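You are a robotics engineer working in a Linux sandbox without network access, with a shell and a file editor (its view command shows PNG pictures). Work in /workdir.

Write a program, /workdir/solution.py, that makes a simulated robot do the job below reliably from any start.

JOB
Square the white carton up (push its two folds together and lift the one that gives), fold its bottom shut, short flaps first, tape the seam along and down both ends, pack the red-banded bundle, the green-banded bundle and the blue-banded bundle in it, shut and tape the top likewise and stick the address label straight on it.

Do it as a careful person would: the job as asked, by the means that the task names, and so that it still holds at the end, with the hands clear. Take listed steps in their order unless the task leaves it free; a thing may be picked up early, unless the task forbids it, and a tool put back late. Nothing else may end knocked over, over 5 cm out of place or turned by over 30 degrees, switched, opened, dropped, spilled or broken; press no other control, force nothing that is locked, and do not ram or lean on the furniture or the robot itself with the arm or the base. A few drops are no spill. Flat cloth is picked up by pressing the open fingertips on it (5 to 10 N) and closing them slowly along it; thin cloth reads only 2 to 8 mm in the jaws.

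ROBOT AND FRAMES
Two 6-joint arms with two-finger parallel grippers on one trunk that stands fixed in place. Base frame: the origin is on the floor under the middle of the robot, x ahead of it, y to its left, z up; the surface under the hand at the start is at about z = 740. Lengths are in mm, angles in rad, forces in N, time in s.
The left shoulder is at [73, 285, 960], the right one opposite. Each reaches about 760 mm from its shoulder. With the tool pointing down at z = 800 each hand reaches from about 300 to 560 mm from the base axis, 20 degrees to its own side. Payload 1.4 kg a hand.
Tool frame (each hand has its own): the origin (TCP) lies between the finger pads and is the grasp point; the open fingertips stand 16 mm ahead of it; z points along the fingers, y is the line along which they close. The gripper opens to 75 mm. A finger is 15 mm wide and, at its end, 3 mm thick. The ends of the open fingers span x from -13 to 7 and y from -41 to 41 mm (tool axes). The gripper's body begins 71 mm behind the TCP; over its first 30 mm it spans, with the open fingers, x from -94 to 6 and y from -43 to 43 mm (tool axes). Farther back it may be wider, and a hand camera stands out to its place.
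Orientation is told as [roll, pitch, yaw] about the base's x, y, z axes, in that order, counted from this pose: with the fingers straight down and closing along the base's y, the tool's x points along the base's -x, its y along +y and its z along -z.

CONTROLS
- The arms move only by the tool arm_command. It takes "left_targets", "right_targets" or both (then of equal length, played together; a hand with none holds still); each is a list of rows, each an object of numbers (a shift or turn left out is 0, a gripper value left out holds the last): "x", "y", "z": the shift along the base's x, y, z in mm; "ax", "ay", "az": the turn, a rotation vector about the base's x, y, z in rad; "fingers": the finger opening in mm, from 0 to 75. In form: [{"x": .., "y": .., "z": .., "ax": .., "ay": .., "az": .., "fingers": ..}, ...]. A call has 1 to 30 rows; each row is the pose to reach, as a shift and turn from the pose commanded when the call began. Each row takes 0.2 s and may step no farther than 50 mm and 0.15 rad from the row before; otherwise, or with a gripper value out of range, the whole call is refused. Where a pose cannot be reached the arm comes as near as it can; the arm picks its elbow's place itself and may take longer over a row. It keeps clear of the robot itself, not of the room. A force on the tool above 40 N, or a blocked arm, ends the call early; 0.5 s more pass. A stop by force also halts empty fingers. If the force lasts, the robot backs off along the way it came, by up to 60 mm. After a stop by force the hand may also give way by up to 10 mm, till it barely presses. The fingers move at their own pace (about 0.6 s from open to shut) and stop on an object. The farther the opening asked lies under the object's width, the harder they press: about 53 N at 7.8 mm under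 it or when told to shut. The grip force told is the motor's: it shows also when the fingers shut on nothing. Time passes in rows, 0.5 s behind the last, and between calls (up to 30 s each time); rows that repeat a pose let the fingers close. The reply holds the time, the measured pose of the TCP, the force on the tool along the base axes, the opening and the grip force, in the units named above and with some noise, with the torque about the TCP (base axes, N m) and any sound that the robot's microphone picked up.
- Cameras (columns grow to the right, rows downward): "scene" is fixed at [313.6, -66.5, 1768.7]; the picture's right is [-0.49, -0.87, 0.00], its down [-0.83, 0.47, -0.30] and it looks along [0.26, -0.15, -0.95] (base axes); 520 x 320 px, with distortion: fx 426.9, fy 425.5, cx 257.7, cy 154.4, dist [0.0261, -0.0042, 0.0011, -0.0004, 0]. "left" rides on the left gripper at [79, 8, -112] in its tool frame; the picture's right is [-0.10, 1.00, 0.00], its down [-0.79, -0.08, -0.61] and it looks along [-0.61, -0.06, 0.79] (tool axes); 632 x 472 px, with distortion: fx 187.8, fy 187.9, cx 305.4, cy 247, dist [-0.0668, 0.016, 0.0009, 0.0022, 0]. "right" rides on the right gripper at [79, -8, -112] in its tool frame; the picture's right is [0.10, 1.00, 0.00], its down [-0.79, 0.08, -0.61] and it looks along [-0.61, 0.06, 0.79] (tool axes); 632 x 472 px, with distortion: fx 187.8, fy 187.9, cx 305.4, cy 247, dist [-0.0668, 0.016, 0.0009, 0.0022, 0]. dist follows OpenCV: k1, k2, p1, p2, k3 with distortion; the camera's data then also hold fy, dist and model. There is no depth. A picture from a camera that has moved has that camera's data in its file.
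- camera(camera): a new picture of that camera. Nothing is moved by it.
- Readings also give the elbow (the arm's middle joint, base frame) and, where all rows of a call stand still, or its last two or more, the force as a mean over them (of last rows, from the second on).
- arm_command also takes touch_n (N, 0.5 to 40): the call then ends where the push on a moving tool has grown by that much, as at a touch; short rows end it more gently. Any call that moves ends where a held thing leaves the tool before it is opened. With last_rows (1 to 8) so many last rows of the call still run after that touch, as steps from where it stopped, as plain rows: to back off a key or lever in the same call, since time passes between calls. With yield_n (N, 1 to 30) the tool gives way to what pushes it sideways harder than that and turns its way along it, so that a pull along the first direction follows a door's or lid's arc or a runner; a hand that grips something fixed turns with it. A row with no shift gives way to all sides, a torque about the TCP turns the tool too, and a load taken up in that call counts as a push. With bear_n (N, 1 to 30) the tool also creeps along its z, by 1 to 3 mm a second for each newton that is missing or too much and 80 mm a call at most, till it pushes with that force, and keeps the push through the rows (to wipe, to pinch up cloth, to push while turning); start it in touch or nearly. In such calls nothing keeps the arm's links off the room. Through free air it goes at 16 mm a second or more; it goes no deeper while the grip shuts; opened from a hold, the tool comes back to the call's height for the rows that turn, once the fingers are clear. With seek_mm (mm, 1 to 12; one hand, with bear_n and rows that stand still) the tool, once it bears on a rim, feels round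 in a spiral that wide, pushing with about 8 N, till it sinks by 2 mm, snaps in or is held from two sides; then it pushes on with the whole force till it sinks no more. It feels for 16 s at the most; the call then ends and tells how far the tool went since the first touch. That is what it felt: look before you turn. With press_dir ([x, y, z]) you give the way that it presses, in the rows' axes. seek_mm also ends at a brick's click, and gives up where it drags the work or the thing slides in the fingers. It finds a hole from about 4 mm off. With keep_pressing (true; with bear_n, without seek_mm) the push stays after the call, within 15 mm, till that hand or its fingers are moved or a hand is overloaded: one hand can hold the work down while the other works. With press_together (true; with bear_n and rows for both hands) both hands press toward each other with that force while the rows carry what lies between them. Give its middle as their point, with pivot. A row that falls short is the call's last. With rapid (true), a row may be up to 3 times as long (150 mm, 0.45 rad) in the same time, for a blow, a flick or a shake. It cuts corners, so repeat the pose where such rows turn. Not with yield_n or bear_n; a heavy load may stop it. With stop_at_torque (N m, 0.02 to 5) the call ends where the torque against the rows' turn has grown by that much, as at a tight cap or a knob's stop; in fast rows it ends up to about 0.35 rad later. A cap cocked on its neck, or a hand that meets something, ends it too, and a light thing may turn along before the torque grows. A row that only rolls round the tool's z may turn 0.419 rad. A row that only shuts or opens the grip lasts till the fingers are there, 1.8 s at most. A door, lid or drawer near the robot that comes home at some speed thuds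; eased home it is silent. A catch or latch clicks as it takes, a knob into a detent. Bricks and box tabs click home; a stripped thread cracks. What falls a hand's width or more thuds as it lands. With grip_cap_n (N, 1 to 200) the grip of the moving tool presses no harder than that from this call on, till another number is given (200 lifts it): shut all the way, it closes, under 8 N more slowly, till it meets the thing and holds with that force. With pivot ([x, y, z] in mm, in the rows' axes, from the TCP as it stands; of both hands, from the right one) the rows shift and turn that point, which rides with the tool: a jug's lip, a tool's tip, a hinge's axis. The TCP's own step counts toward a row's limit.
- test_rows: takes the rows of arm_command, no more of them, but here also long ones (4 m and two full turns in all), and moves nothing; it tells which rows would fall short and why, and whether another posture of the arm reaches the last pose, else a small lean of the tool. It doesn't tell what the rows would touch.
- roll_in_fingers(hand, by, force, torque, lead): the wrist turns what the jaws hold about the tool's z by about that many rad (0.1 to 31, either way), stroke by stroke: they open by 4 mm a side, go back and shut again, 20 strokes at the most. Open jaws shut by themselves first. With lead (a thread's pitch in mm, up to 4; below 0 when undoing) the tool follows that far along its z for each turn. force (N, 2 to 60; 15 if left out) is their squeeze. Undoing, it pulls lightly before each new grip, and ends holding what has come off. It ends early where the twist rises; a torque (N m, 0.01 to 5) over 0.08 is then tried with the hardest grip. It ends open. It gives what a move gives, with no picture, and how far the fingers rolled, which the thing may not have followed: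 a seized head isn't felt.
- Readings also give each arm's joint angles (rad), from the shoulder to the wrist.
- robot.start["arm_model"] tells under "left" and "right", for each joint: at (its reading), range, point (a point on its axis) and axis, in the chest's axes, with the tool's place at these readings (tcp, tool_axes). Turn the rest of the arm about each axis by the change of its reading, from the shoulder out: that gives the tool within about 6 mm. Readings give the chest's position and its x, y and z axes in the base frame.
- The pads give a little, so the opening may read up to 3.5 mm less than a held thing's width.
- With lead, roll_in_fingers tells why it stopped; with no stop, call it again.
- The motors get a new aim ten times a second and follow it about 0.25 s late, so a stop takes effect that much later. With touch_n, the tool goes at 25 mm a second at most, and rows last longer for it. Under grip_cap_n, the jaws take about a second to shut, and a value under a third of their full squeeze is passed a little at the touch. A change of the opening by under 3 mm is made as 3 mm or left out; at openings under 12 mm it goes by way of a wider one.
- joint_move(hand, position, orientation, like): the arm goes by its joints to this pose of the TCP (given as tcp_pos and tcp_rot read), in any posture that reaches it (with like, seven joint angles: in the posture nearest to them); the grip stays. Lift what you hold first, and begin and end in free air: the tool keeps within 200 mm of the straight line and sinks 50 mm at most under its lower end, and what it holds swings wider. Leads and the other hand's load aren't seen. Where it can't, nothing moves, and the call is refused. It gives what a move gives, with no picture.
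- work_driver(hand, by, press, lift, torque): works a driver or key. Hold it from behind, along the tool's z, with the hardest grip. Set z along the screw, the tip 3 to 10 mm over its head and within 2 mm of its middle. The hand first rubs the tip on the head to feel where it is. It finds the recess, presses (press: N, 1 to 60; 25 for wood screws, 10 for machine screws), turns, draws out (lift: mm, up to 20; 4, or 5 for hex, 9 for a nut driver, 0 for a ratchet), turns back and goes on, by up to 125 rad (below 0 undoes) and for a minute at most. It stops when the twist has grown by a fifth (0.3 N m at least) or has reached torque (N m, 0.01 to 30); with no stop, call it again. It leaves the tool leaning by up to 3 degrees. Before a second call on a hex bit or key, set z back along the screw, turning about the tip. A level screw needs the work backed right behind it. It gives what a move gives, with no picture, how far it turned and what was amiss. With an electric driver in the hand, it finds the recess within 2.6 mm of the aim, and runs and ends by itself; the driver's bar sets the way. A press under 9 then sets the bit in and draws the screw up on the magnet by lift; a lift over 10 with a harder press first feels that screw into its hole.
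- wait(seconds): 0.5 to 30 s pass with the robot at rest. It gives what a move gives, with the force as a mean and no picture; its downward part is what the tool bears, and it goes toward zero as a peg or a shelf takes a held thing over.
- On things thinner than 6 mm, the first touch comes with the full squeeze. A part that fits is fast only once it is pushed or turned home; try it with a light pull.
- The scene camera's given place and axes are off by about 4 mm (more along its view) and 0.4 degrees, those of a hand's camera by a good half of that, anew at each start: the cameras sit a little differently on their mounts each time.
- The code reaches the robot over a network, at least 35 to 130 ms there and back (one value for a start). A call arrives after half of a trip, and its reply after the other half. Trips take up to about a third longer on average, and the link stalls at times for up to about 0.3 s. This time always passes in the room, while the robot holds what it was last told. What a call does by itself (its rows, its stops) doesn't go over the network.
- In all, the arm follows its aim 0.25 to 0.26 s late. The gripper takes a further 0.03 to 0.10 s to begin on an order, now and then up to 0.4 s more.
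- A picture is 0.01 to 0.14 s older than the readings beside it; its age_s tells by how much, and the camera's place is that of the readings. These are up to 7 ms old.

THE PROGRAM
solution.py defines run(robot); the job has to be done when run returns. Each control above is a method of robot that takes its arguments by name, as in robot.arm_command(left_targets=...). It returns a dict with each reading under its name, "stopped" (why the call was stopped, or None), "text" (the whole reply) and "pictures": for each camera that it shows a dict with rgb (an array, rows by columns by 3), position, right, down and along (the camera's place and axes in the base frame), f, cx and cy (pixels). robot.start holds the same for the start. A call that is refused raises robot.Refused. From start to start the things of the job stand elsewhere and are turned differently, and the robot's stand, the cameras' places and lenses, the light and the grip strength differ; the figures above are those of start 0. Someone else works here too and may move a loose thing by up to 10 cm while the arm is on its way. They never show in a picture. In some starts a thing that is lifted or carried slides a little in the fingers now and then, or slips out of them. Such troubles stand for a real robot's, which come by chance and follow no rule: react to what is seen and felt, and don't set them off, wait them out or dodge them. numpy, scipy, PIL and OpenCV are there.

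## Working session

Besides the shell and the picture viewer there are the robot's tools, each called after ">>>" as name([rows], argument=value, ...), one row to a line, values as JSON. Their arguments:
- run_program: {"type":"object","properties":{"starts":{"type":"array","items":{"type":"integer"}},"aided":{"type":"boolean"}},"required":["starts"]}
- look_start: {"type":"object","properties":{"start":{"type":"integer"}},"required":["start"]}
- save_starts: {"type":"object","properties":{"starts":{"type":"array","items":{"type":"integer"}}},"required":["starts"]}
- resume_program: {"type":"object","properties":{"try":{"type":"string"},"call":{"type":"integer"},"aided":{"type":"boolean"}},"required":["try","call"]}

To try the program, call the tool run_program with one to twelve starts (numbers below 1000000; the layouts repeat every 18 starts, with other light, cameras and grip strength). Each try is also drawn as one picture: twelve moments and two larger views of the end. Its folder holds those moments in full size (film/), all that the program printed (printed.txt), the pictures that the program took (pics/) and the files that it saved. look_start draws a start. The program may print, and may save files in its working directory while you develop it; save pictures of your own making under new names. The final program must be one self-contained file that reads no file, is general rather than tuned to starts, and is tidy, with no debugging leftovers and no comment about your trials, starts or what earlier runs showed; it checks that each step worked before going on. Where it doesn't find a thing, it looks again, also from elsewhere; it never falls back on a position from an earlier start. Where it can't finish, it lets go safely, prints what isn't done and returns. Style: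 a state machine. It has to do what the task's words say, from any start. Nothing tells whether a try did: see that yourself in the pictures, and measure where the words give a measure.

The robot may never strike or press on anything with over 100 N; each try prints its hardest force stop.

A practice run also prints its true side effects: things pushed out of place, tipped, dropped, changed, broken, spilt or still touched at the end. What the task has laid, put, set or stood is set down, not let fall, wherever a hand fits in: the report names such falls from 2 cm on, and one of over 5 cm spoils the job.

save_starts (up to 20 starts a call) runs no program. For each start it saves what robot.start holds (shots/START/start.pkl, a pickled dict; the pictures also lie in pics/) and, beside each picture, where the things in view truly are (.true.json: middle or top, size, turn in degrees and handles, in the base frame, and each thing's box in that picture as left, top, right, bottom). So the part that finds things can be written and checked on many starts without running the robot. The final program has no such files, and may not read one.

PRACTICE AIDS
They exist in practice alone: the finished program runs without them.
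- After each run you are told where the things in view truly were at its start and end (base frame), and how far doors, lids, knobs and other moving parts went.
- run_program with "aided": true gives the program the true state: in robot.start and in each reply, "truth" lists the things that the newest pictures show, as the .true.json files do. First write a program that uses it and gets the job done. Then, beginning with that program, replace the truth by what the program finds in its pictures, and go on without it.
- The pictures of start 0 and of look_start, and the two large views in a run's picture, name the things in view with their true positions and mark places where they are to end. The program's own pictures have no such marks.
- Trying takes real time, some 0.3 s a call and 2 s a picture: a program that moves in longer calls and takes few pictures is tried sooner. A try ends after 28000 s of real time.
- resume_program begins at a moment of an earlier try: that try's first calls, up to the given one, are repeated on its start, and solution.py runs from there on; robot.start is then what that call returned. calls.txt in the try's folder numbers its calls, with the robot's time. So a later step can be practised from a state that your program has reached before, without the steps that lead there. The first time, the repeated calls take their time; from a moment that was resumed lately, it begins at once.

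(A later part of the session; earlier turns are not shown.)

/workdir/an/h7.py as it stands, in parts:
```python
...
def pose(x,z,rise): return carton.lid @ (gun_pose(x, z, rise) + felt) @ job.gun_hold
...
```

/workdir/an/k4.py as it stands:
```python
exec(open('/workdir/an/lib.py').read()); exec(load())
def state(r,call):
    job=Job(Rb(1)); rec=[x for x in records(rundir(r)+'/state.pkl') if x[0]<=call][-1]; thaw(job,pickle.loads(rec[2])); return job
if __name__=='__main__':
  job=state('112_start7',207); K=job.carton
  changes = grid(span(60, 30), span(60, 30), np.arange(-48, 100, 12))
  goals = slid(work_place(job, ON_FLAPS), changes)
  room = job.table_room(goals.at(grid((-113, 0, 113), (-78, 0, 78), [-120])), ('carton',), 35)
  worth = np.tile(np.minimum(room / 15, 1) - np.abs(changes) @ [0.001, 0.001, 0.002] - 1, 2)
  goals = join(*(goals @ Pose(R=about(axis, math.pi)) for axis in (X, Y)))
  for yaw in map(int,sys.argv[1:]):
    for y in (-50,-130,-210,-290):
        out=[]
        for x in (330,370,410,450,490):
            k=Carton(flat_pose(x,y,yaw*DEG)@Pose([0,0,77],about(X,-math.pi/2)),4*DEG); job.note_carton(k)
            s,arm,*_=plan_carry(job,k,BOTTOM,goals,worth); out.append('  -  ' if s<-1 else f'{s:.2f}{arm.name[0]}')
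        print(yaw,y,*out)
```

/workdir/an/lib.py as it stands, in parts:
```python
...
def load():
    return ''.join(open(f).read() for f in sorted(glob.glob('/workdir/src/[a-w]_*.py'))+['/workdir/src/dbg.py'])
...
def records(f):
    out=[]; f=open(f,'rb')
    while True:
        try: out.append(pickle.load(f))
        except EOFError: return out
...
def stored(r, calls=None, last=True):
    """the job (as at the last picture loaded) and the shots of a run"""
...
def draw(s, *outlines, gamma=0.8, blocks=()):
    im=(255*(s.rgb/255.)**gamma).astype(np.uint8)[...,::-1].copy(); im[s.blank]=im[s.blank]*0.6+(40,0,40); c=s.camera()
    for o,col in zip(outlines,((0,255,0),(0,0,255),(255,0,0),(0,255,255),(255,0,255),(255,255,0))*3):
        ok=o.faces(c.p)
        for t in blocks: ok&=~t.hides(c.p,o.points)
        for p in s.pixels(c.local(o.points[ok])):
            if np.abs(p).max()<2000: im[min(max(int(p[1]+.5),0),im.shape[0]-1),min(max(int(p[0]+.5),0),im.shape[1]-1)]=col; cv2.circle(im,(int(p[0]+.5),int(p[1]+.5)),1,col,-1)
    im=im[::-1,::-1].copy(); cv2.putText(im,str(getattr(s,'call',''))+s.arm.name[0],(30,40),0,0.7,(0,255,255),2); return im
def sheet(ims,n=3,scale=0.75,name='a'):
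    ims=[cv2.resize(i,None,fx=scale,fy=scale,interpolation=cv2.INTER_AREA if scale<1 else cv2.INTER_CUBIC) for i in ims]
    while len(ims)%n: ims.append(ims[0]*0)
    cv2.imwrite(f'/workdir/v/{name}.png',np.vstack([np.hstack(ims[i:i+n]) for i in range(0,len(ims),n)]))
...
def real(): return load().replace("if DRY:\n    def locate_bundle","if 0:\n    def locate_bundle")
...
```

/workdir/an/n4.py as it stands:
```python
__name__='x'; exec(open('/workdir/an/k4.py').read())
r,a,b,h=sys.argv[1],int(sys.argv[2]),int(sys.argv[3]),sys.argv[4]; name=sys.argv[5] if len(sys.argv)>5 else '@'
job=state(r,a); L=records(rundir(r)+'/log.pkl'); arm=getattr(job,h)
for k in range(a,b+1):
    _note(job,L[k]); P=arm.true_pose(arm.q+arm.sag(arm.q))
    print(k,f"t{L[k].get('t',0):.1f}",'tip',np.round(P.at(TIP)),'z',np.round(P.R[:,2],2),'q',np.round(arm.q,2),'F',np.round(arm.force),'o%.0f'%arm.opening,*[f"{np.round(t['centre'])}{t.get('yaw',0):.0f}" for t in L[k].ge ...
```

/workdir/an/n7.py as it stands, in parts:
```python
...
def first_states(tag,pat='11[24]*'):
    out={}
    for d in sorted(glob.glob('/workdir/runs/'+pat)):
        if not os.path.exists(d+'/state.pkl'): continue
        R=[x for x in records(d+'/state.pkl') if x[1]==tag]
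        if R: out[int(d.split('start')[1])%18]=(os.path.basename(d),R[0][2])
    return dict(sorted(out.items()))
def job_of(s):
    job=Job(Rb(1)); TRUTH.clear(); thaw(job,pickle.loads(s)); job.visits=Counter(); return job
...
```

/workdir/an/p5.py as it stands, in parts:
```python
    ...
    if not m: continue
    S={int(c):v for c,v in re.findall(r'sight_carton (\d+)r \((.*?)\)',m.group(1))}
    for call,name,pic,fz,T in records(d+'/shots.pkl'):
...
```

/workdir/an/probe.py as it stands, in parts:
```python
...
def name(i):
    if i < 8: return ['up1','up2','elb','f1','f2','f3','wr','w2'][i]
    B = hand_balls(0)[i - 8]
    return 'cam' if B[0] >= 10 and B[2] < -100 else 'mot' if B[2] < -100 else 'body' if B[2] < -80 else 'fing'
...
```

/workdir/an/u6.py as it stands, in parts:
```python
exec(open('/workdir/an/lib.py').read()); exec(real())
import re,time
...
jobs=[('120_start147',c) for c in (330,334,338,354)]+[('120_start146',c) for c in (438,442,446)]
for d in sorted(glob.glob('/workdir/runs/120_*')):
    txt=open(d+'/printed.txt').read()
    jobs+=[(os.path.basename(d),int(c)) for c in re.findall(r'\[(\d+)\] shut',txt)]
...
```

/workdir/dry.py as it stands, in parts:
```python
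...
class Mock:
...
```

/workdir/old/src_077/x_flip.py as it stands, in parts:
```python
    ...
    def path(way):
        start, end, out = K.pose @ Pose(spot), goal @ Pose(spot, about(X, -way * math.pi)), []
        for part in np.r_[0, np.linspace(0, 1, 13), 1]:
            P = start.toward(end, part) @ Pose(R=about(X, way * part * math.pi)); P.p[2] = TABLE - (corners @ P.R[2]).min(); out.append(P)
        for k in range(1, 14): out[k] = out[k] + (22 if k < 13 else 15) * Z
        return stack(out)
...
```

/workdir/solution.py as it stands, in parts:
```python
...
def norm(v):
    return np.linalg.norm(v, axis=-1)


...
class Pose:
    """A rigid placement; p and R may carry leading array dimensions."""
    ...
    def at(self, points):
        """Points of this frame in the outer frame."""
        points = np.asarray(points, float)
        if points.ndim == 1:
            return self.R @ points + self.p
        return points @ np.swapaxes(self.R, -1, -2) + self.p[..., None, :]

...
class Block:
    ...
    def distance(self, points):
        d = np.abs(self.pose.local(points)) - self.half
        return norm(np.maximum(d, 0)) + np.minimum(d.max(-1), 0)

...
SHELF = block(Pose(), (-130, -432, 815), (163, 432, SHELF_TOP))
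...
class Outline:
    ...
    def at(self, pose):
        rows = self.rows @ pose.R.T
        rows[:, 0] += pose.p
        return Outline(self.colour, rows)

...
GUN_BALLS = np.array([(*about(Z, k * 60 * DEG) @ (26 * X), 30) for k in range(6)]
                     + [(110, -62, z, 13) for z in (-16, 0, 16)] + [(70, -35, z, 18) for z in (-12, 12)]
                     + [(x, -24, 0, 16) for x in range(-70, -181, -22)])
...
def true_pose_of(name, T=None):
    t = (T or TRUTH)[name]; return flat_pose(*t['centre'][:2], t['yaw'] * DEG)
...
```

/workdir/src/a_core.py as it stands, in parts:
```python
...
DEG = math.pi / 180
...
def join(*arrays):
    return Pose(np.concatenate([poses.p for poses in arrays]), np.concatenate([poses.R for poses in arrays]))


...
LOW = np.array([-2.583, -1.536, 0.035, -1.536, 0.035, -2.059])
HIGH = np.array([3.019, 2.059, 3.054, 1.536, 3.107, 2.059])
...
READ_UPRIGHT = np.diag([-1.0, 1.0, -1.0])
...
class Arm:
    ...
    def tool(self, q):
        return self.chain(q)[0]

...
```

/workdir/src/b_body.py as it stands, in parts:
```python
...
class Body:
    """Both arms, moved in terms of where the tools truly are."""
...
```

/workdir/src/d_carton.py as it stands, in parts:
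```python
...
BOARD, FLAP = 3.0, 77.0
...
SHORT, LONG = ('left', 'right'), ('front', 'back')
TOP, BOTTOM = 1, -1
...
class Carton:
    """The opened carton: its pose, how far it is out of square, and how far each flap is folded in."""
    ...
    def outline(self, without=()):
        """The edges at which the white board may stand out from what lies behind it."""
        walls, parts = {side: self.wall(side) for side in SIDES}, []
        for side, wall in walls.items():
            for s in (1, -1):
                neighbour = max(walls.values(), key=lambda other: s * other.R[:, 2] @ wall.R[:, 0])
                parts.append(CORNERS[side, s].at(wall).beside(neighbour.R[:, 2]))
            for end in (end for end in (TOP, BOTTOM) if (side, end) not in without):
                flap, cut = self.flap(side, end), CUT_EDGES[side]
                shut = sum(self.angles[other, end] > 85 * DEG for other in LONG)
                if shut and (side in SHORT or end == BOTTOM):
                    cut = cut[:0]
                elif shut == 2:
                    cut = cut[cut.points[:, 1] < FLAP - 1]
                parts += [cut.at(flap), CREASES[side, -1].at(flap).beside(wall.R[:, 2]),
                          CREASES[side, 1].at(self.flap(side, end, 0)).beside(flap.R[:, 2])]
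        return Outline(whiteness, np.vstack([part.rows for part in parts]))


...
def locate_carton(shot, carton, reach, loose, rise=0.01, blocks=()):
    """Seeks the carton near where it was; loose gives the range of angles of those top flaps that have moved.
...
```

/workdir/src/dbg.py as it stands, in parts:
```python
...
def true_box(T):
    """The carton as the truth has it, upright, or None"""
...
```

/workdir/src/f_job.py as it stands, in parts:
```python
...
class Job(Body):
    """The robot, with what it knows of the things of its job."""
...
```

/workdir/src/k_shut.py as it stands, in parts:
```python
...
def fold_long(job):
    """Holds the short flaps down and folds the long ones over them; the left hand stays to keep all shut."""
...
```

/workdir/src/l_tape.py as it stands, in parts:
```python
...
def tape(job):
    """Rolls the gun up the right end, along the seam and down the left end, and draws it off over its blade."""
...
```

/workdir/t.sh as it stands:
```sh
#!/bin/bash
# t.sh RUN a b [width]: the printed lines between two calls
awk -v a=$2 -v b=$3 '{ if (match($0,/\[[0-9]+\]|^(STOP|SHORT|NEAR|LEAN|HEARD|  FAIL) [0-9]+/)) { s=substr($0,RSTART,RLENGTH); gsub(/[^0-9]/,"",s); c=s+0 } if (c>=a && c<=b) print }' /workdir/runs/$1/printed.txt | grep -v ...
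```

```bash
cd /workdir; grep -n "LID_GUESSES\|sight_carton\|glance(" src/[a-w]_*.py; cat > an/u7.py <<'E'
exec(open('/workdir/an/lib.py').read()); exec(real())
import re,time
from multiprocessing import Pool
src=open('/workdir/src/d_carton.py').read()
new=src.replace("""                if shut and (side in SHORT or end == BOTTOM):
                    cut = cut[:0]
""","""                if shut and (end == BOTTOM or side in SHORT):
                    cut = cut[(cut.points[:, 1] > FLAP - 1) & (shut == 1)]
""")
G={**globals()}; exec(new,G); OLD,NEW=Carton.outline,G['Carton'].outline
def one(a):
    r,c,bias=a; job,(s,)=stored(r,[c]); K=job.carton; T=true_box(s.truth)
    if T is None or sum(K.angles[x,1]>85*DEG for x in LONG)!=1: return None
    others=[t for n,t in job.things.items() if not n.startswith(('carton','wall'))]
    e=lambda F:'%3.0f %3.0f'%tuple(((F.pose.p-T.pose.p)-bias)[:2])
    out=f"{r[-3:]}:{c}{s.arm.name[0]} {e(K)}"
    for o in (OLD,NEW):
        Carton.outline=o
        for reach in (30,60):
            F,p=locate_carton(s,K,reach,{},4,others); out+=f" | {e(F)} {p:.2f}"
    return out
jobs=[]
for d in sorted(glob.glob('/workdir/runs/120_*')):
    txt=open(d+'/printed.txt').read()
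    bias=np.r_[np.median([[float(a),float(b)] for a,b in re.findall(r'find_carton \((\S+) (\S+)',txt)],0),0]
    for part in re.findall(r'-> fold_long.*?shut \|',txt,re.S):
        jobs+=[(os.path.basename(d),int(c),bias) for c in re.findall(r'sight_carton (\d+)',part)[:-2]]
with Pool(2) as p: print('\n'.join(x for x in p.map(one,jobs) if x))
E
OMP_NUM_THREADS=1 OPENBLAS_NUM_THREADS=1 python3 an/u7.py 2>&1 | tail -60
```

```text
src/j_stand.py:10:def sight_carton(job, shot, reach, loose=(), rise=0.01, guesses=({},)):
src/j_stand.py:35:        found = sight_carton(job, shot, reach, loose, guesses=guesses)
src/j_stand.py:45:def glance(job, arm):
src/j_stand.py:47:    return sight_carton(job, job.shot(arm), 30, rise=4) or job.carton
src/j_stand.py:53:    carton = glance(job, eye or arm)
src/k_shut.py:8:LID_GUESSES = [SHUT | {(side, TOP): SPRUNG for side in sides} for sides in ((), ('front',), ('back',), LONG)]
src/k_shut.py:161:    carton = find_carton(job, guesses=LID_GUESSES)
src/k_shut.py:172:        carton = find_carton(job, dict.fromkeys(LONG, (-6, 64)), [LID_GUESSES[-1], wedged, SHUT])
src/l_tape.py:179:    carton = find_carton(job, guesses=LID_GUESSES)
src/n_pack.py:38:    carton = sight_carton(job, job.shot(arm), 9, rise=4)
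src/n_pack.py:60:        carton = glance(job, job.right)
src/o_label.py:156:        carton, seen = sight_carton(job, shot, 30, rise=4), locate_held(shot, DROOPING, hold, 4, arm)
src/o_label.py:206:        carton = sight_carton(job, shot, 30, rise=4)
144:283r  -1  24 |   1  25 0.31 |   1  29 0.00 |   1   0 0.31 |   1   0 0.30
144:290l  -1  24 |   5  -2 0.63 |   5  -2 0.64 |   5  -3 0.45 |   5  -4 0.36
144:581r  -3   3 |  -0   1 0.43 |  -0   2 0.48 |  -0  -3 0.40 |  -0   2 0.50
144:590l  -0   1 |   1  -0 0.29 |   1  -0 0.29 |   1   5 0.30 |   1   5 0.29
146:257r -17 -18 |  -2  -0 0.46 |  -2   1 0.47 |  -2   3 0.41 |  -2   0 0.44
146:264l  -1  -0 |   1   5 0.32 |   0  -4 0.39 |   0  -4 0.00 |   1   5 0.28
146:480r -15   6 |  -3   5 0.53 |  -3   5 0.53 |  -3   5 0.42 |  -3   5 0.42
146:486l   1   5 |  -1   3 0.65 |  -4  -3 0.31 |   0   3 0.57 |  -6   6 0.21
147:256r  -3  25 |   4  25 0.68 |   4  27 0.64 |  -1  -3 0.65 |  -1  -3 0.65
147:263l   4  26 |   6  43 0.39 |  -0  -1 0.61 |  -1  -3 0.59 |  -1  -3 0.59
147:384r -19   4 |  -2   0 0.55 |  -4 -10 0.00 |  -2   0 0.44 |  -3  -8 0.37
147:390l   1  -0 |  -1  -4 0.22 |  -0  -5 0.20 |  -0  -4 0.17 |   0  -5 0.15
147:642r  13  -7 |  -0  -1 0.48 |  -0  -1 0.53 |  -0  -1 0.45 |  -0  -1 0.44
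147:651l  -1  -1 |   0   6 0.29 |  -2   2 0.31 |  -0   3 0.27 |  -4   4 0.00
148:275r   1  26 |   5  18 0.65 |   2  -3 0.77 |   2  -4 0.64 |   2  -4 0.64
148:281l   5  18 |  -1  -0 0.59 |  -1  -2 0.64 |  -1  -2 0.56 |  -1   0 0.00
148:576r  -2   1 |   1  -1 0.63 |   1  -1 0.63 |   1  -1 0.52 |   1  -1 0.52
148:582l   1  -0 |  -2  -0 0.57 |  -2  -0 0.57 |  -2   4 0.39 |  -2   4 0.39
149:268r -13   4 |   1   2 0.77 |   2  -4 0.79 |   2  -4 0.74 |   2  -4 0.72
149:275l   1   2 |   2   5 0.58 |   1  10 0.50 |   1  11 0.44 |   1  11 0.44
149:636r   7   8 |   2  -8 0.48 |   2  -8 0.48 |   3  -4 0.31 |   1   2 0.41
149:643l   2  -8 |   2  -1 0.37 |   1   2 0.42 |   3   6 0.30 |   1   5 0.31
150:320r -16   8 |  -1  -1 0.64 |  -1  -1 0.64 |  -2   1 0.52 |  -2   1 0.50
150:327l  -1  -1 |   1   1 0.50 |   1   1 0.50 |   1   3 0.39 |   1   4 0.42
150:608r   2   2 |   1  -6 0.66 |   1  -6 0.66 |   1  -5 0.56 |   1  -5 0.56
150:615l   0  -6 |  -1   5 0.44 |  -1   5 0.44 |   1   2 0.47 |   1   2 0.47
151:269r  -9   5 |  -0  -2 0.66 |  -1   3 0.58 |  -0  -3 0.64 |  -0  -3 0.66
151:275l  -0  -2 |  -0   3 0.26 |   1   3 0.52 |   1   1 0.49 |   1   1 0.49
151:583r  -3   7 |  -0  -0 0.83 |  -0  -0 0.83 |  -0   0 0.63 |  -0   0 0.63
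151:590l  -0  -0 |  -1  -0 0.41 |  -1  -0 0.41 |  -1   2 0.49 |  -1   2 0.49
152:384r -15   5 |  -3  -7 0.64 |  -4 -25 0.67 |  -3   3 0.65 |  -3   3 0.58
152:391l  -3  -7 |  -1   6 0.50 |  -1   6 0.50 |  -1   8 0.52 |  -1   8 0.52
156:264r  -1  27 |   3  32 0.00 |   3  42 0.00 |   3  37 0.00 |   0   0 0.26
156:271l  -1  28 |   1  -0 0.60 |   1  -0 0.59 |   2   3 0.45 |   1   3 0.46
156:548r  -4   1 |   1  -2 0.78 |   1  -2 0.78 |   1  -1 0.63 |   1  -1 0.61
156:557l   1  -2 |  -1   1 0.59 |  -2   1 0.57 |  -1   4 0.42 |  -1   0 0.45
157:375r  -3  19 |   3  19 0.00 |   3  21 0.00 |  -0  -1 0.39 |  -0  -1 0.39
157:382l  -2  21 |   5  -1 0.49 |   5  -1 0.50 |  -2   6 0.18 |   0   3 0.00
157:687r  -4   5 |  -1  -3 0.85 |  -1  -3 0.85 |  -1  -3 0.79 |  -1  -3 0.76
157:694l  -1  -2 |   1   0 0.00 |   1   0 0.00 |   1   1 0.66 |   1   1 0.66
158:391r -14   7 |  -1  -5 0.62 |  -1  -5 0.62 |  -2  -5 0.54 |  -1  -2 0.58
158:398l  -1  -5 |   4   6 0.45 |   4  -1 0.24 |   4   2 0.46 |   5   7 0.34
158:686r  -1   1 |   1  -6 0.67 |   1  -6 0.67 |   1  -6 0.57 |   1  -6 0.57
158:693l   0  -5 |   2   1 0.23 |   1   3 0.45 |   4   1 0.32 |   1   9 0.41
161:322r  -8   1 |  -0  -2 0.71 |  -0  -2 0.71 |  -0  -2 0.52 |  -0  -2 0.52
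161:329l  -1  -2 |  -0   2 0.46 |  -0   2 0.46 |   0  -1 0.38 |   0  -1 0.38
161:638r  -5   4 |  -0  -1 0.85 |  -0  -1 0.86 |  -0  -3 0.67 |  -0  -3 0.66
161:644l  -0  -1 |  -0   0 0.58 |  -1   0 0.71 |  -0  -0 0.59 |  -0  -0 0.59
```

```bash
cd /workdir; sed -i 's/cut = cut\[(cut.points\[:, 1\] > FLAP - 1) & (shut == 1)\]/cut = cut[(cut.points[:, 2] > 0) \& (cut.out[:, 1] > 0) \& (shut == 1)]/; s/for o in (OLD,NEW)/for o in (NEW,)/' an/u7.py; OMP_NUM_THREADS=1 OPENBLAS_NUM_THREADS=1 python3 an/u7.py 2>&1 | tail -60 | paste - - 
```

```text
144:283r  -1  24 |   1   0 0.33 |   1   0 0.33	144:290l  -1  24 |   5  -3 0.53 |   5  -3 0.53
144:581r  -3   3 |  -0  -1 0.38 |  -0   2 0.49	144:590l  -0   1 |   1   5 0.31 |   1   5 0.32
146:257r -17 -18 |  -2   3 0.42 |  -2   0 0.47	146:264l  -1  -0 |   0  -4 0.34 |   0  -4 0.34
146:480r -15   6 |  -3   5 0.44 |  -3   5 0.44	146:486l   1   5 |   0   3 0.59 |  -1   7 0.48
147:256r  -3  25 |  -1  -3 0.67 |  -1  -3 0.67	147:263l   4  26 |  -1  -4 0.61 |  -1  -4 0.61
147:384r -19   4 |  -2   0 0.45 |  -3  -8 0.38	147:390l   1  -0 |  -0  -4 0.17 |   0  -5 0.16
147:642r  13  -7 |  -0  -1 0.46 |  -0  -1 0.46	147:651l  -1  -1 |  -0   3 0.29 |  -4   4 0.00
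148:275r   1  26 |   2  -4 0.69 |   2  -4 0.69	148:281l   5  18 |  -1  -2 0.58 |  -1  -3 0.46
148:576r  -2   1 |   1  -1 0.54 |   1  -1 0.55	148:582l   1  -0 |  -2   4 0.41 |  -2   4 0.41
149:268r -13   4 |   2  -4 0.77 |   2  -3 0.80	149:275l   1   2 |   1  11 0.46 |   1  11 0.46
149:636r   7   8 |   8  -1 0.36 |   3  -4 0.30	149:643l   2  -8 |   3   6 0.31 |   1   5 0.33
150:320r -16   8 |  -2   1 0.53 |  -2   1 0.53	150:327l  -1  -1 |   1   3 0.40 |   1   4 0.44
150:608r   2   2 |   1  -5 0.58 |   1  -5 0.58	150:615l   0  -6 |   1   2 0.50 |   1   2 0.50
151:269r  -9   5 |  -0  -3 0.67 |  -0  -3 0.69	151:275l  -0  -2 |   1   1 0.53 |   1   1 0.53
151:583r  -3   7 |  -0   0 0.66 |  -0   0 0.66	151:590l  -0  -0 |  -1   2 0.51 |  -1   2 0.51
152:384r -15   5 |  -3   3 0.67 |  -3   3 0.59	152:391l  -3  -7 |  -1   8 0.54 |  -1   8 0.54
156:264r  -1  27 |   3  37 0.00 |   0   0 0.29	156:271l  -1  28 |   2   3 0.46 |   2   3 0.45
156:548r  -4   1 |   1  -1 0.66 |   1  -1 0.63	156:557l   1  -2 |  -1   4 0.45 |  -1   0 0.45
157:375r  -3  19 |  -0  -1 0.42 |  -0  -1 0.42	157:382l  -2  21 |  -2   6 0.18 |   0   3 0.00
157:687r  -4   5 |  -1  -3 0.82 |  -1  -3 0.82	157:694l  -1  -2 |   1   1 0.72 |   1   1 0.72
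158:391r -14   7 |  -1  -2 0.62 |  -1  -2 0.62	158:398l  -1  -5 |   4   2 0.49 |   4   2 0.48
158:686r  -1   1 |   1  -6 0.59 |   1  -6 0.59	158:693l   0  -5 |   4   1 0.35 |   4   1 0.34
161:322r  -8   1 |  -1   1 0.60 |  -0  -2 0.54	161:329l  -1  -2 |   0  -1 0.40 |   0  -1 0.40
161:638r  -5   4 |  -0  -3 0.74 |  -0  -3 0.66	161:644l  -0  -1 |  -0  -0 0.55 |  -0  -0 0.62
```

```bash
cd /workdir; ./t.sh 120_start149 736 870 170 | head -70; python3 an/n4.py 120_start149 747 753 right; python3 an/n4.py 120_start149 787 795 right
```

```text
 [736] right [8 9 8 8] [0 0 0 0] | [ 414. -175. 792.] yaw -92 th 92 L90 R90 F90 B90 | l1,0,-1 r-2,1,-0
 [739] left [9 8 8 8] [0 0 0 0] | [ 414. -175. 792.] yaw -92 th 92 L90 R90 F90 B90 | l-5,1,2 r-2,3,-2
[739] -> return_gun t=0 real=3420
 locate 741 0.76 (7 2 0.7) z0
 [741] move gun 0.56 [-92. 0. 0. 0.] | [ 413. -175. 792.] yaw -92 th 92 L90 R90 F90 B90 | l-5,0,2 r-1,1,3
 locate 743 0.92 (6 0 0.6) z1
 [749] hold None | [ 414. -175. 792.] yaw -92 th 92 L90 R90 F90 B90 | l-4,0,2 r2,-0,-15
STOP 750 row 3 (right hand): the force on the tool passed its limit at 42 N (the readings are from after the stop); the commanded pose is now the me
 [755] hold None | [ 414. -175. 792.] yaw -92 th 92 L90 R90 F90 B90 | l-0,0,-0 r11,2,-20
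[762] -> return_gun t=1506 real=3478
 locate 764 0.99 (8 3 1.1) z0
 [764] move gun 0.59 [-92. 10. 0. 0.] | [ 413. -175. 792.] yaw -92 th 92 L90 R90 F90 B90 | l-0,0,-0 r-3,0,-2
 locate 766 0.94 (7 1 0.4) z1
 [771] hold (array([-90.94, -24.77, -5.74]), array([ 0.13, -0.47, -0.2 ])) | [ 413. -175. 792.] yaw -92 th 92 L90 R90 F90 B90 | l-0,0,-0 r-3,0,1
 [773] hold (array([-91.53, -24.71, -7.29]), array([ 0.15, -0.7 , 0. ])) | [ 413. -175. 792.] yaw -92 th 92 L90 R90 F90 B90 | l-0,0,-0 r1,2,-0
[780] -> return_gun t=1534 real=3530
 locate 782 0.97 (8 2 1.3) z0
 [782] move gun 0.56 [-92. 0. 0. 0.] | [ 414. -175. 792.] yaw -92 th 92 L90 R90 F90 B90 | l-0,0,-0 r-1,-1,0
 locate 784 0.93 (6 1 0.5) z1
 [789] hold (array([-92.5 , -25.39, -0.49]), array([ 0.1 , -0.29, -0.49])) | [ 414. -175. 792.] yaw -92 th 92 L90 R90 F90 B90 | l-0,0,-0 r1,1,-16
STOP 790 row 2 (right hand): the force on the tool passed its limit at 40 N (the readings are from after the stop); the commanded pose is now the me
STOP 794 row 3 (right hand): the force on the tool passed its limit at 40 N (the readings are from after the stop); the commanded pose is now the me
STOP 798 row 3 (right hand): the force on the tool passed its limit at 40 N (the readings are from after the stop); the commanded pose is now the me
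 FAIL 801 Failed the right arm is stopped on its way at: return_gun:2451 < move_gun:2412 < lay_gun:2354 < travel:686
return_gun: the right arm is stopped on its way
STOP 804 row 4 (right hand): the force on the tool passed its limit at 40 N (the readings are from after the stop); the commanded pose is now the me
 [809] hold None | [ 414. -175. 792.] yaw -92 th 92 L90 R90 F90 B90 | l-0,-0,0 r9,2,-17
[818] -> return_gun t=1588 real=3613
 locate 820 0.90 (8 3 1.0) z0
 [820] move gun 0.64 [-92. 20. 0. 0.] | [ 413. -175. 792.] yaw -92 th 92 L90 R90 F90 B90 | l2,3,-1 r-1,-1,2
 locate 822 0.84 (6 1 0.3) z0
 [827] hold (array([-90.36, -25.29, -3.55]), array([ 0.16, -0.16, -0.32])) | [ 412. -175. 792.] yaw -91 th 92 L90 R90 F90 B90 | l2,3,-1 r-1,1,1
 [829] hold (array([-90.51, -25.25, -2.02]), array([-0.11, 0.59, 0.02])) | [ 412. -175. 792.] yaw -91 th 92 L90 R90 F90 B90 | l2,3,-1 r-1,4,-1
[836] -> return_gun t=1618 real=3651
 locate 838 0.85 (8 2 1.0) z0
 [838] move gun 0.56 [-92. 0. 0. 0.] | no box | l2,-2,-1 r-1,1,-3
 locate 840 0.93 (7 1 0.2) z1
 [845] hold None | [ 412. -175. 792.] yaw -91 th 92 L90 R90 F90 B90 | l2,2,-1 r1,0,-15
STOP 846 row 3 (right hand): the force on the tool passed its limit at 40 N (the readings are from after the stop); the commanded pose is now the me
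STOP 850 row 3 (right hand): the force on the tool passed its limit at 40 N (the readings are from after the stop); the commanded pose is now the me
 [855] hold None | [ 412. -175. 792.] yaw -91 th 92 L90 R90 F90 B90 | l0,0,-0 r9,1,-20
[862] -> return_gun t=1654 real=3685
 locate 864 0.82 (8 1 0.6) z0
[864] -> reach_label t=0 real=3688
 locate 866 1.00 (6 -10 -0.4) z-0
 find_carton (4 -6 1 y-0.7 s0 0 0 -0 0)
[870] -> take_label t=0 real=3697
 [870] 0.778676253466339 left [ 7.2 -60.01 0. ] [0. 0. 1.] 15 | [ 414. -175. 792.] yaw -92 th 92 L90 R90 F90 B90 | l0,0,0 r1,1,-0
 locate 873 1.00 (8 -5 0.1) z-8
747 t1491.4 tip [ 128. -501.  749.] z [ 0. -0. -1.] q [-1.46  0.24  2.57  0.35  1.53  1.46] F [-1. -1. -1.] o22
748 t1492.8 tip [ 129. -503.  761.] z [ 0.   -0.02 -1.  ] q [-1.46  0.18  2.57  0.39  1.53  1.46] F [  0.  -0. -26.] o22
749 t0.0 tip [ 129. -503.  761.] z [ 0.   -0.02 -1.  ] q [-1.46  0.18  2.57  0.39  1.53  1.46] F [  0.  -0. -26.] o22
750 t1494.7 tip [ 127. -505.  765.] z [-0.   -0.07 -1.  ] q [-1.45  0.13  2.61  0.36  1.54  1.45] F [  1.   3. -13.] o23
751 t1495.5 tip [ 127. -505.  765.] z [-0.01 -0.07 -1.  ] q [-1.45  0.13  2.61  0.36  1.54  1.46] F [ -1.   3. -12.] o23
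752 t1496.4 tip [ 129. -506.  765.] z [ 0.   -0.08 -1.  ] q [-1.45  0.13  2.61  0.35  1.54  1.45] F [-2. -1. -6.] o22
753 t1497.6 tip [ 128. -504.  763.] z [ 0.   -0.03 -1.  ] q [-1.46  0.17  2.57  0.39  1.53  1.45] F [  1.   4. -22.] o23
787 t1550.2 tip [ 129. -499.  749.] z [ 0. -0. -1.] q [-1.46  0.24  2.58  0.35  1.53  1.46] F [0. 0. 1.] o22
788 t1551.7 tip [ 129. -501.  760.] z [-0.   -0.02 -1.  ] q [-1.45  0.18  2.58  0.39  1.54  1.45] F [ -0.   3. -26.] o22
789 t0.0 tip [ 129. -501.  760.] z [-0.   -0.02 -1.  ] q [-1.45  0.18  2.58  0.39  1.54  1.45] F [ -0.   3. -26.] o22
790 t1553.0 tip [ 128. -501.  757.] z [-0.01 -0.04 -1.  ] q [-1.45  0.18  2.59  0.36  1.54  1.45] F [ 0.  2. -4.] o22
791 t1553.8 tip [ 128. -500.  757.] z [-0.01 -0.03 -1.  ] q [-1.45  0.18  2.59  0.36  1.54  1.45] F [ 1.  2. -6.] o22
792 t1554.7 tip [ 129. -501.  757.] z [-0.   -0.04 -1.  ] q [-1.45  0.19  2.59  0.35  1.54  1.44] F [ 1. -3. -5.] o22
793 t1556.0 tip [ 129. -501.  762.] z [-0.   -0.03 -1.  ] q [-1.45  0.17  2.58  0.39  1.54  1.45] F [  3.   3. -25.] o22
794 t1557.1 tip [ 128. -501.  759.] z [-0.01 -0.04 -1.  ] q [-1.45  0.17  2.6   0.36  1.54  1.44] F [ 0.  1. -5.] o22
795 t1558.0 tip [ 128. -500.  760.] z [-0.01 -0.04 -1.  ] q [-1.45  0.17  2.6   0.36  1.54  1.44] F [ 1.  1. -6.] o22
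```

```bash
cd /workdir; cat > an/u8.py <<'E'
exec(open('/workdir/an/lib.py').read()); exec(load())
ims=[]
for a in sys.argv[1:]:
    r,c=a.split(':'); job,(s,)=stored(r,[int(c)]); ims.append(draw(s))
sheet(ims,2,0.9)
E
python3 an/u8.py 120_start149:743 120_start149:749 120_start149:764 120_start149:864; ./t.sh 120_start149 715 735 170; python3 - <<'E'
exec(open('/workdir/an/lib.py').read()); exec(load())
L=records('/workdir/runs/120_start149/log.pkl'); last=None
for k,l in enumerate(L):
    for t in l.get('truth') or []:
        if 'tape gun' in t['name']:
            v=(*np.round(np.array(t['centre'])/4)*4,round(t['yaw']/3)*3)
            if v!=last and t['centre'][2]<772: print(k,t['centre'],t['yaw'])
            last=v
E
```

```text
 [715] -126.0 -55.0 0.0 | [ 414. -170. 792.] yaw -93 th 92 L90 R90 F90 B90 | l1,1,-0 r-0,-2,-1
 [719] -190 -30 35 | [ 414. -175. 792.] yaw -92 th 92 L90 R90 F90 B90 | l1,1,-0 r-1,-0,1
[719] -> put_gun_down t=1426 real=3344
HEARD 720 snap
 [722] hold (array([-87.8 , -24.97, -3.89]), array([ 0.02, -0.26, 0.26])) | [ 412. -175. 792.] yaw -91 th 92 L90 R90 F90 B90 | l2,0,-1 r2,4,3
[729] -> check_tape t=1447 real=3387
 find_carton (4 -5 1 y-0.2 s0 0 0 -0 0)
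0 [110.0, -450.0, 769.0] -22.0
317 [117.0, -513.0, 769.0] -23.0
370 [176.0, -467.0, 770.0] 14.0
372 [176.0, -466.0, 769.0] 14.0
726 [176.0, -468.0, 770.0] 15.0
759 [182.0, -465.0, 770.0] 14.0
777 [177.0, -467.0, 770.0] 15.0
778 [176.0, -467.0, 771.0] 15.0
779 [176.0, -467.0, 769.0] 15.0
787 [175.0, -466.0, 769.0] 16.0
813 [183.0, -462.0, 769.0] 14.0
825 [183.0, -461.0, 769.0] 14.0
833 [175.0, -468.0, 770.0] 14.0
843 [174.0, -466.0, 769.0] 15.0
859 [180.0, -462.0, 769.0] 14.0
```

View /workdir/v/a.png

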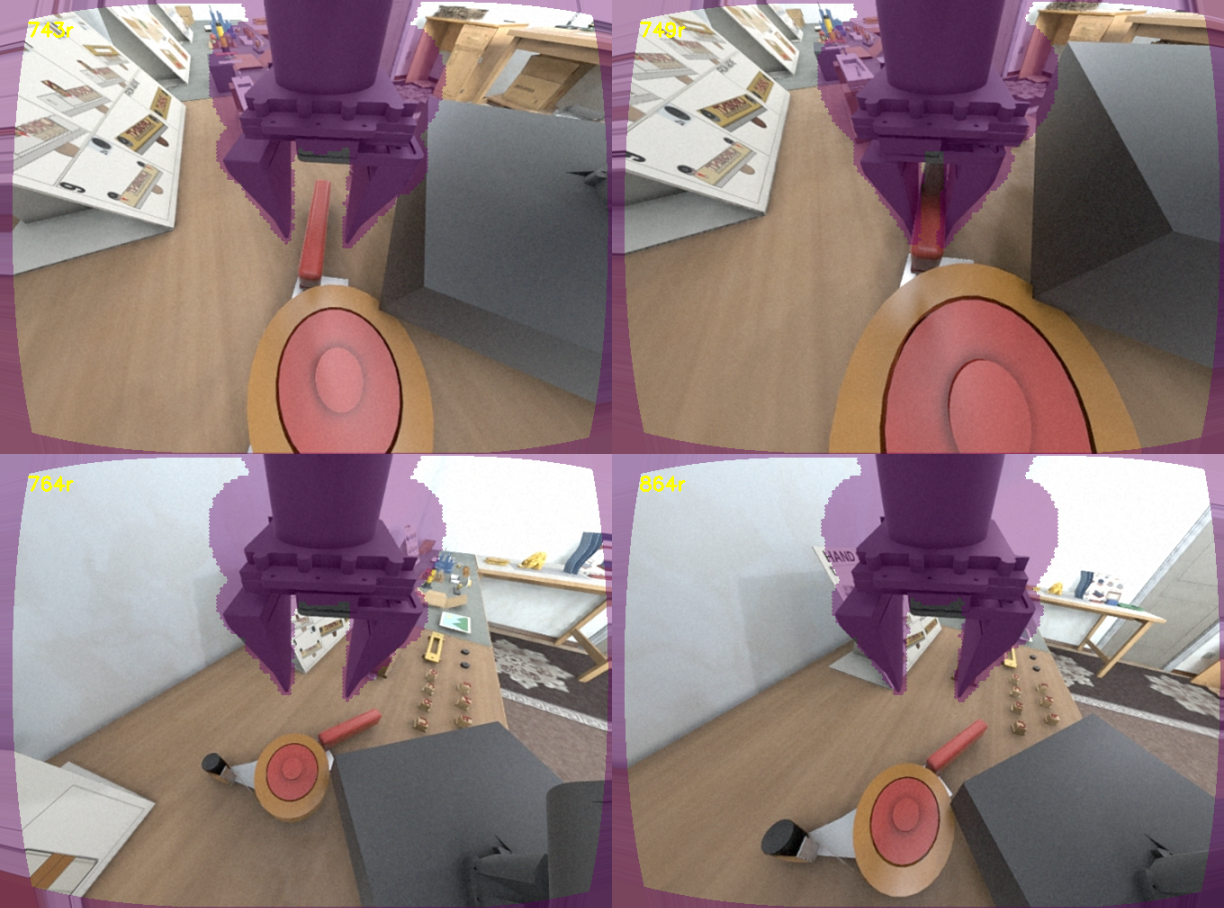

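```bash
cd /workdir; python3 - <<'E'
exec(open('/workdir/an/lib.py').read()); exec(load())
import re
seen={}
for d in sorted(glob.glob('/workdir/runs/1[12][0-9]_*'))[::-1]:
    n=int(d.split('start')[1])%18
    if not os.path.exists(d+'/log.pkl'): continue
    txt=open(d+'/printed.txt').read()
    if n in seen or '-> take_gun' not in txt or 'BASE = ' in open(d+'/solution.py').read()[-60000:].split('def main')[-1]: continue
    G=[t for l in records(d+'/log.pkl') for t in l.get('truth') or [] if 'tape gun' in t['name']]
    a,b=G[0],G[-1]; P=true_pose_of('g',{'g':a})@Pose([31.4,6.2,29])
    room=(SHELF.distance(P.at(GUN_BALLS[:,:3])*[1,1,0]+830*Z)-GUN_BALLS[:,3]).min()
    seen[n]=f"{n} {os.path.basename(d)} {a['centre'][:2]} {a['yaw']} shelf {room:.0f} end {norm(np.array(a['centre'])-b['centre']):.0f} {(b['yaw']-a['yaw']+180)%360-180:.0f} "+' '.join(x[0] if x[0] else x[1] for x in re.findall(r'-> (take_gun|return_gun|reach_label)|\] (move|draw) gun',txt))
for n in sorted(seen): print(seen[n])
E
```

```text
0 120_start144 [223.0, -677.0] -36.0 shelf 156 end 13 20 take_gun move take_gun take_gun return_gun reach_label reach_label
1 112_start1 [199.0, -571.0] -15.0 shelf 101 end 2 2 take_gun take_gun return_gun reach_label reach_label
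2 120_start146 [200.0, -585.0] -48.0 shelf 38 end 394 -101 take_gun move take_gun take_gun take_gun
3 120_start147 [63.0, -574.0] -25.0 shelf 79 end 690 -148 take_gun take_gun take_gun return_gun
4 120_start148 [126.0, -586.0] -42.0 shelf 52 end 15 13 take_gun move take_gun take_gun return_gun reach_label reach_label
5 120_start149 [110.0, -450.0] -22.0 shelf -32 end 71 36 take_gun move draw take_gun take_gun return_gun move return_gun move return_gun move return_gun move return_gun move return_gun reach_label
6 120_start150 [30.0, -548.0] -35.0 shelf 29 end 1 2 take_gun take_gun return_gun reach_label
7 120_start151 [227.0, -513.0] -44.0 shelf -25 end 18 14 take_gun move take_gun take_gun return_gun move return_gun reach_label reach_label
8 120_start152 [59.0, -629.0] -40.0 shelf 99 end 3 2 take_gun
9 118_start135 [146.0, -551.0] -23.0 shelf 61 end 694 -142 take_gun take_gun return_gun return_gun return_gun
10 118_start136 [193.0, -615.0] -49.0 shelf 67 end 18 3 take_gun move take_gun take_gun take_gun return_gun move return_gun reach_label reach_label
11 112_start11 [180.0, -524.0] -54.0 shelf -31 end 34 13 take_gun move take_gun take_gun return_gun move return_gun reach_label reach_label
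12 120_start156 [193.0, -541.0] -36.0 shelf 20 end 5 1 take_gun move take_gun take_gun return_gun move return_gun reach_label reach_label
13 120_start157 [122.0, -594.0] -29.0 shelf 90 end 4 1 take_gun take_gun return_gun reach_label
14 120_start158 [30.0, -548.0] -35.0 shelf 29 end 9 2 take_gun take_gun return_gun reach_label
15 118_start141 [66.0, -583.0] -35.0 shelf 64 end 4 2 take_gun take_gun return_gun reach_label
16 118_start142 [69.0, -581.0] -41.0 shelf 49 end 1 1 take_gun take_gun return_gun reach_label reach_label
17 120_start161 [238.0, -651.0] -44.0 shelf 113 end 4 2 take_gun move take_gun take_gun return_gun move return_gun reach_label reach_label
```

```bash
cd /workdir; cat > an/u9.py <<'E'
__name__='x'; exec(open('/workdir/an/n7.py').read()); sys.path.insert(0,'/workdir')
from dry import Mock
import io,contextlib
_play=Body.play; OUT=[]
def play(self,paths,**o):
    a=self.right
    if a in paths and a.held:
        end=a.tool(np.clip(paths[a][-1][0],LOW,HIGH)); p=0 if a.aim.push is None else norm(a.aim.push)
        OUT.append(f"{norm(end.p-a.aim.pose.p)-4*p:.0f}{'*' if p else ''}")
    return _play(self,paths,**o)
Body.play=play; Job.trace=lambda *a:None
S={**first_states('tape','11[278]_*'),**first_states('tape','120_*')}
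for n,(r,s) in sorted(S.items()):
    job=job_of(s); job.robot=Mock(job.robot.start); job.robot.P={a.name:(a.sent.p,a.sent.R) for a in job.arms}; job.robot.r['right_opening']=21.8
    for a in job.arms: job.robot.r[a.name+'_tcp_pos']=list(a.read.p); job.robot.r[a.name+'_tcp_rot']=list(Rotation.from_matrix(a.read.R@READ_UPRIGHT).as_euler('xyz'))
    OUT.clear()
    try:
        with contextlib.redirect_stdout(io.StringIO()): tape(job)
    except Exception as e: OUT.append(str(e))
    print(n,r[:3],*OUT)
E
python3 an/u9.py
```

```text
0 120 56 30* 39* 56 11* -8* -8* -15* -16* 28 13* 5* 4* 27 30
1 112 43 27* 36* 43 2* 10* 6* -11* -12* 31 25* 26* 23* 30 31
2 120 73 67* 77* 67 24* -21* -18* -7* -7* 38 21* 8* 5* 37 40
3 120 60 29* 39* 64 19* -16* -15* -13* -13* 30 15* 7* 5* 30 32
4 120 39 11* 18* 42 -0* 1* 1* -23* -23* 18 8* 6* 6* 17 19
5 120 38 28* 36* 38 -4* 8* 5* -13* -14* 23 9* 7* 5* 23 25
6 120 35 11* 17* 38 -3* 4* 4* -16* -16* 20 7* 5* 4* 19 20
7 120 48 33* 43* 48 3* 3* -1* -16* -15* 32 19* 13* 10* 31 33
8 120 57 32* 42* 56 13* -8* -9* -3* -2* 34 18* 5* 3* 33 35
9 118 57 46* 54* 58 11* -3* -1* -8* -9* 33 15* 7* 4* 32 35
10 118 47 40* 48* 41 2* -1* -9* -21* -21* 27 16* 10* 9* 26 28
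11 112 57 43* 53* 56 10* -5* -7* -16* -17* 36 22* 17* 13* 35 36
12 120 49 33* 42* 50 6* -0* -0* -13* -13* 27 10* 4* 2* 26 28
13 120 64 30* 41* 66 21* -18* -19* -12* -11* 31 15* 5* 3* 30 32
14 120 49 26* 36* 48 5* -4* -8* -19* -19* 21 11* 7* 7* 20 23
15 118 51 27* 36* 52 8* -4* -7* -19* -18* 24 10* 4* 3* 23 25
16 118 37 22* 29* 35 -5* 4* -0* -15* -17* 17 6* 3* 5* 16 19
17 120 45 29* 37* 46 -1* 7* 7* -15* -17* 27 15* 15* 12* 26 28
```

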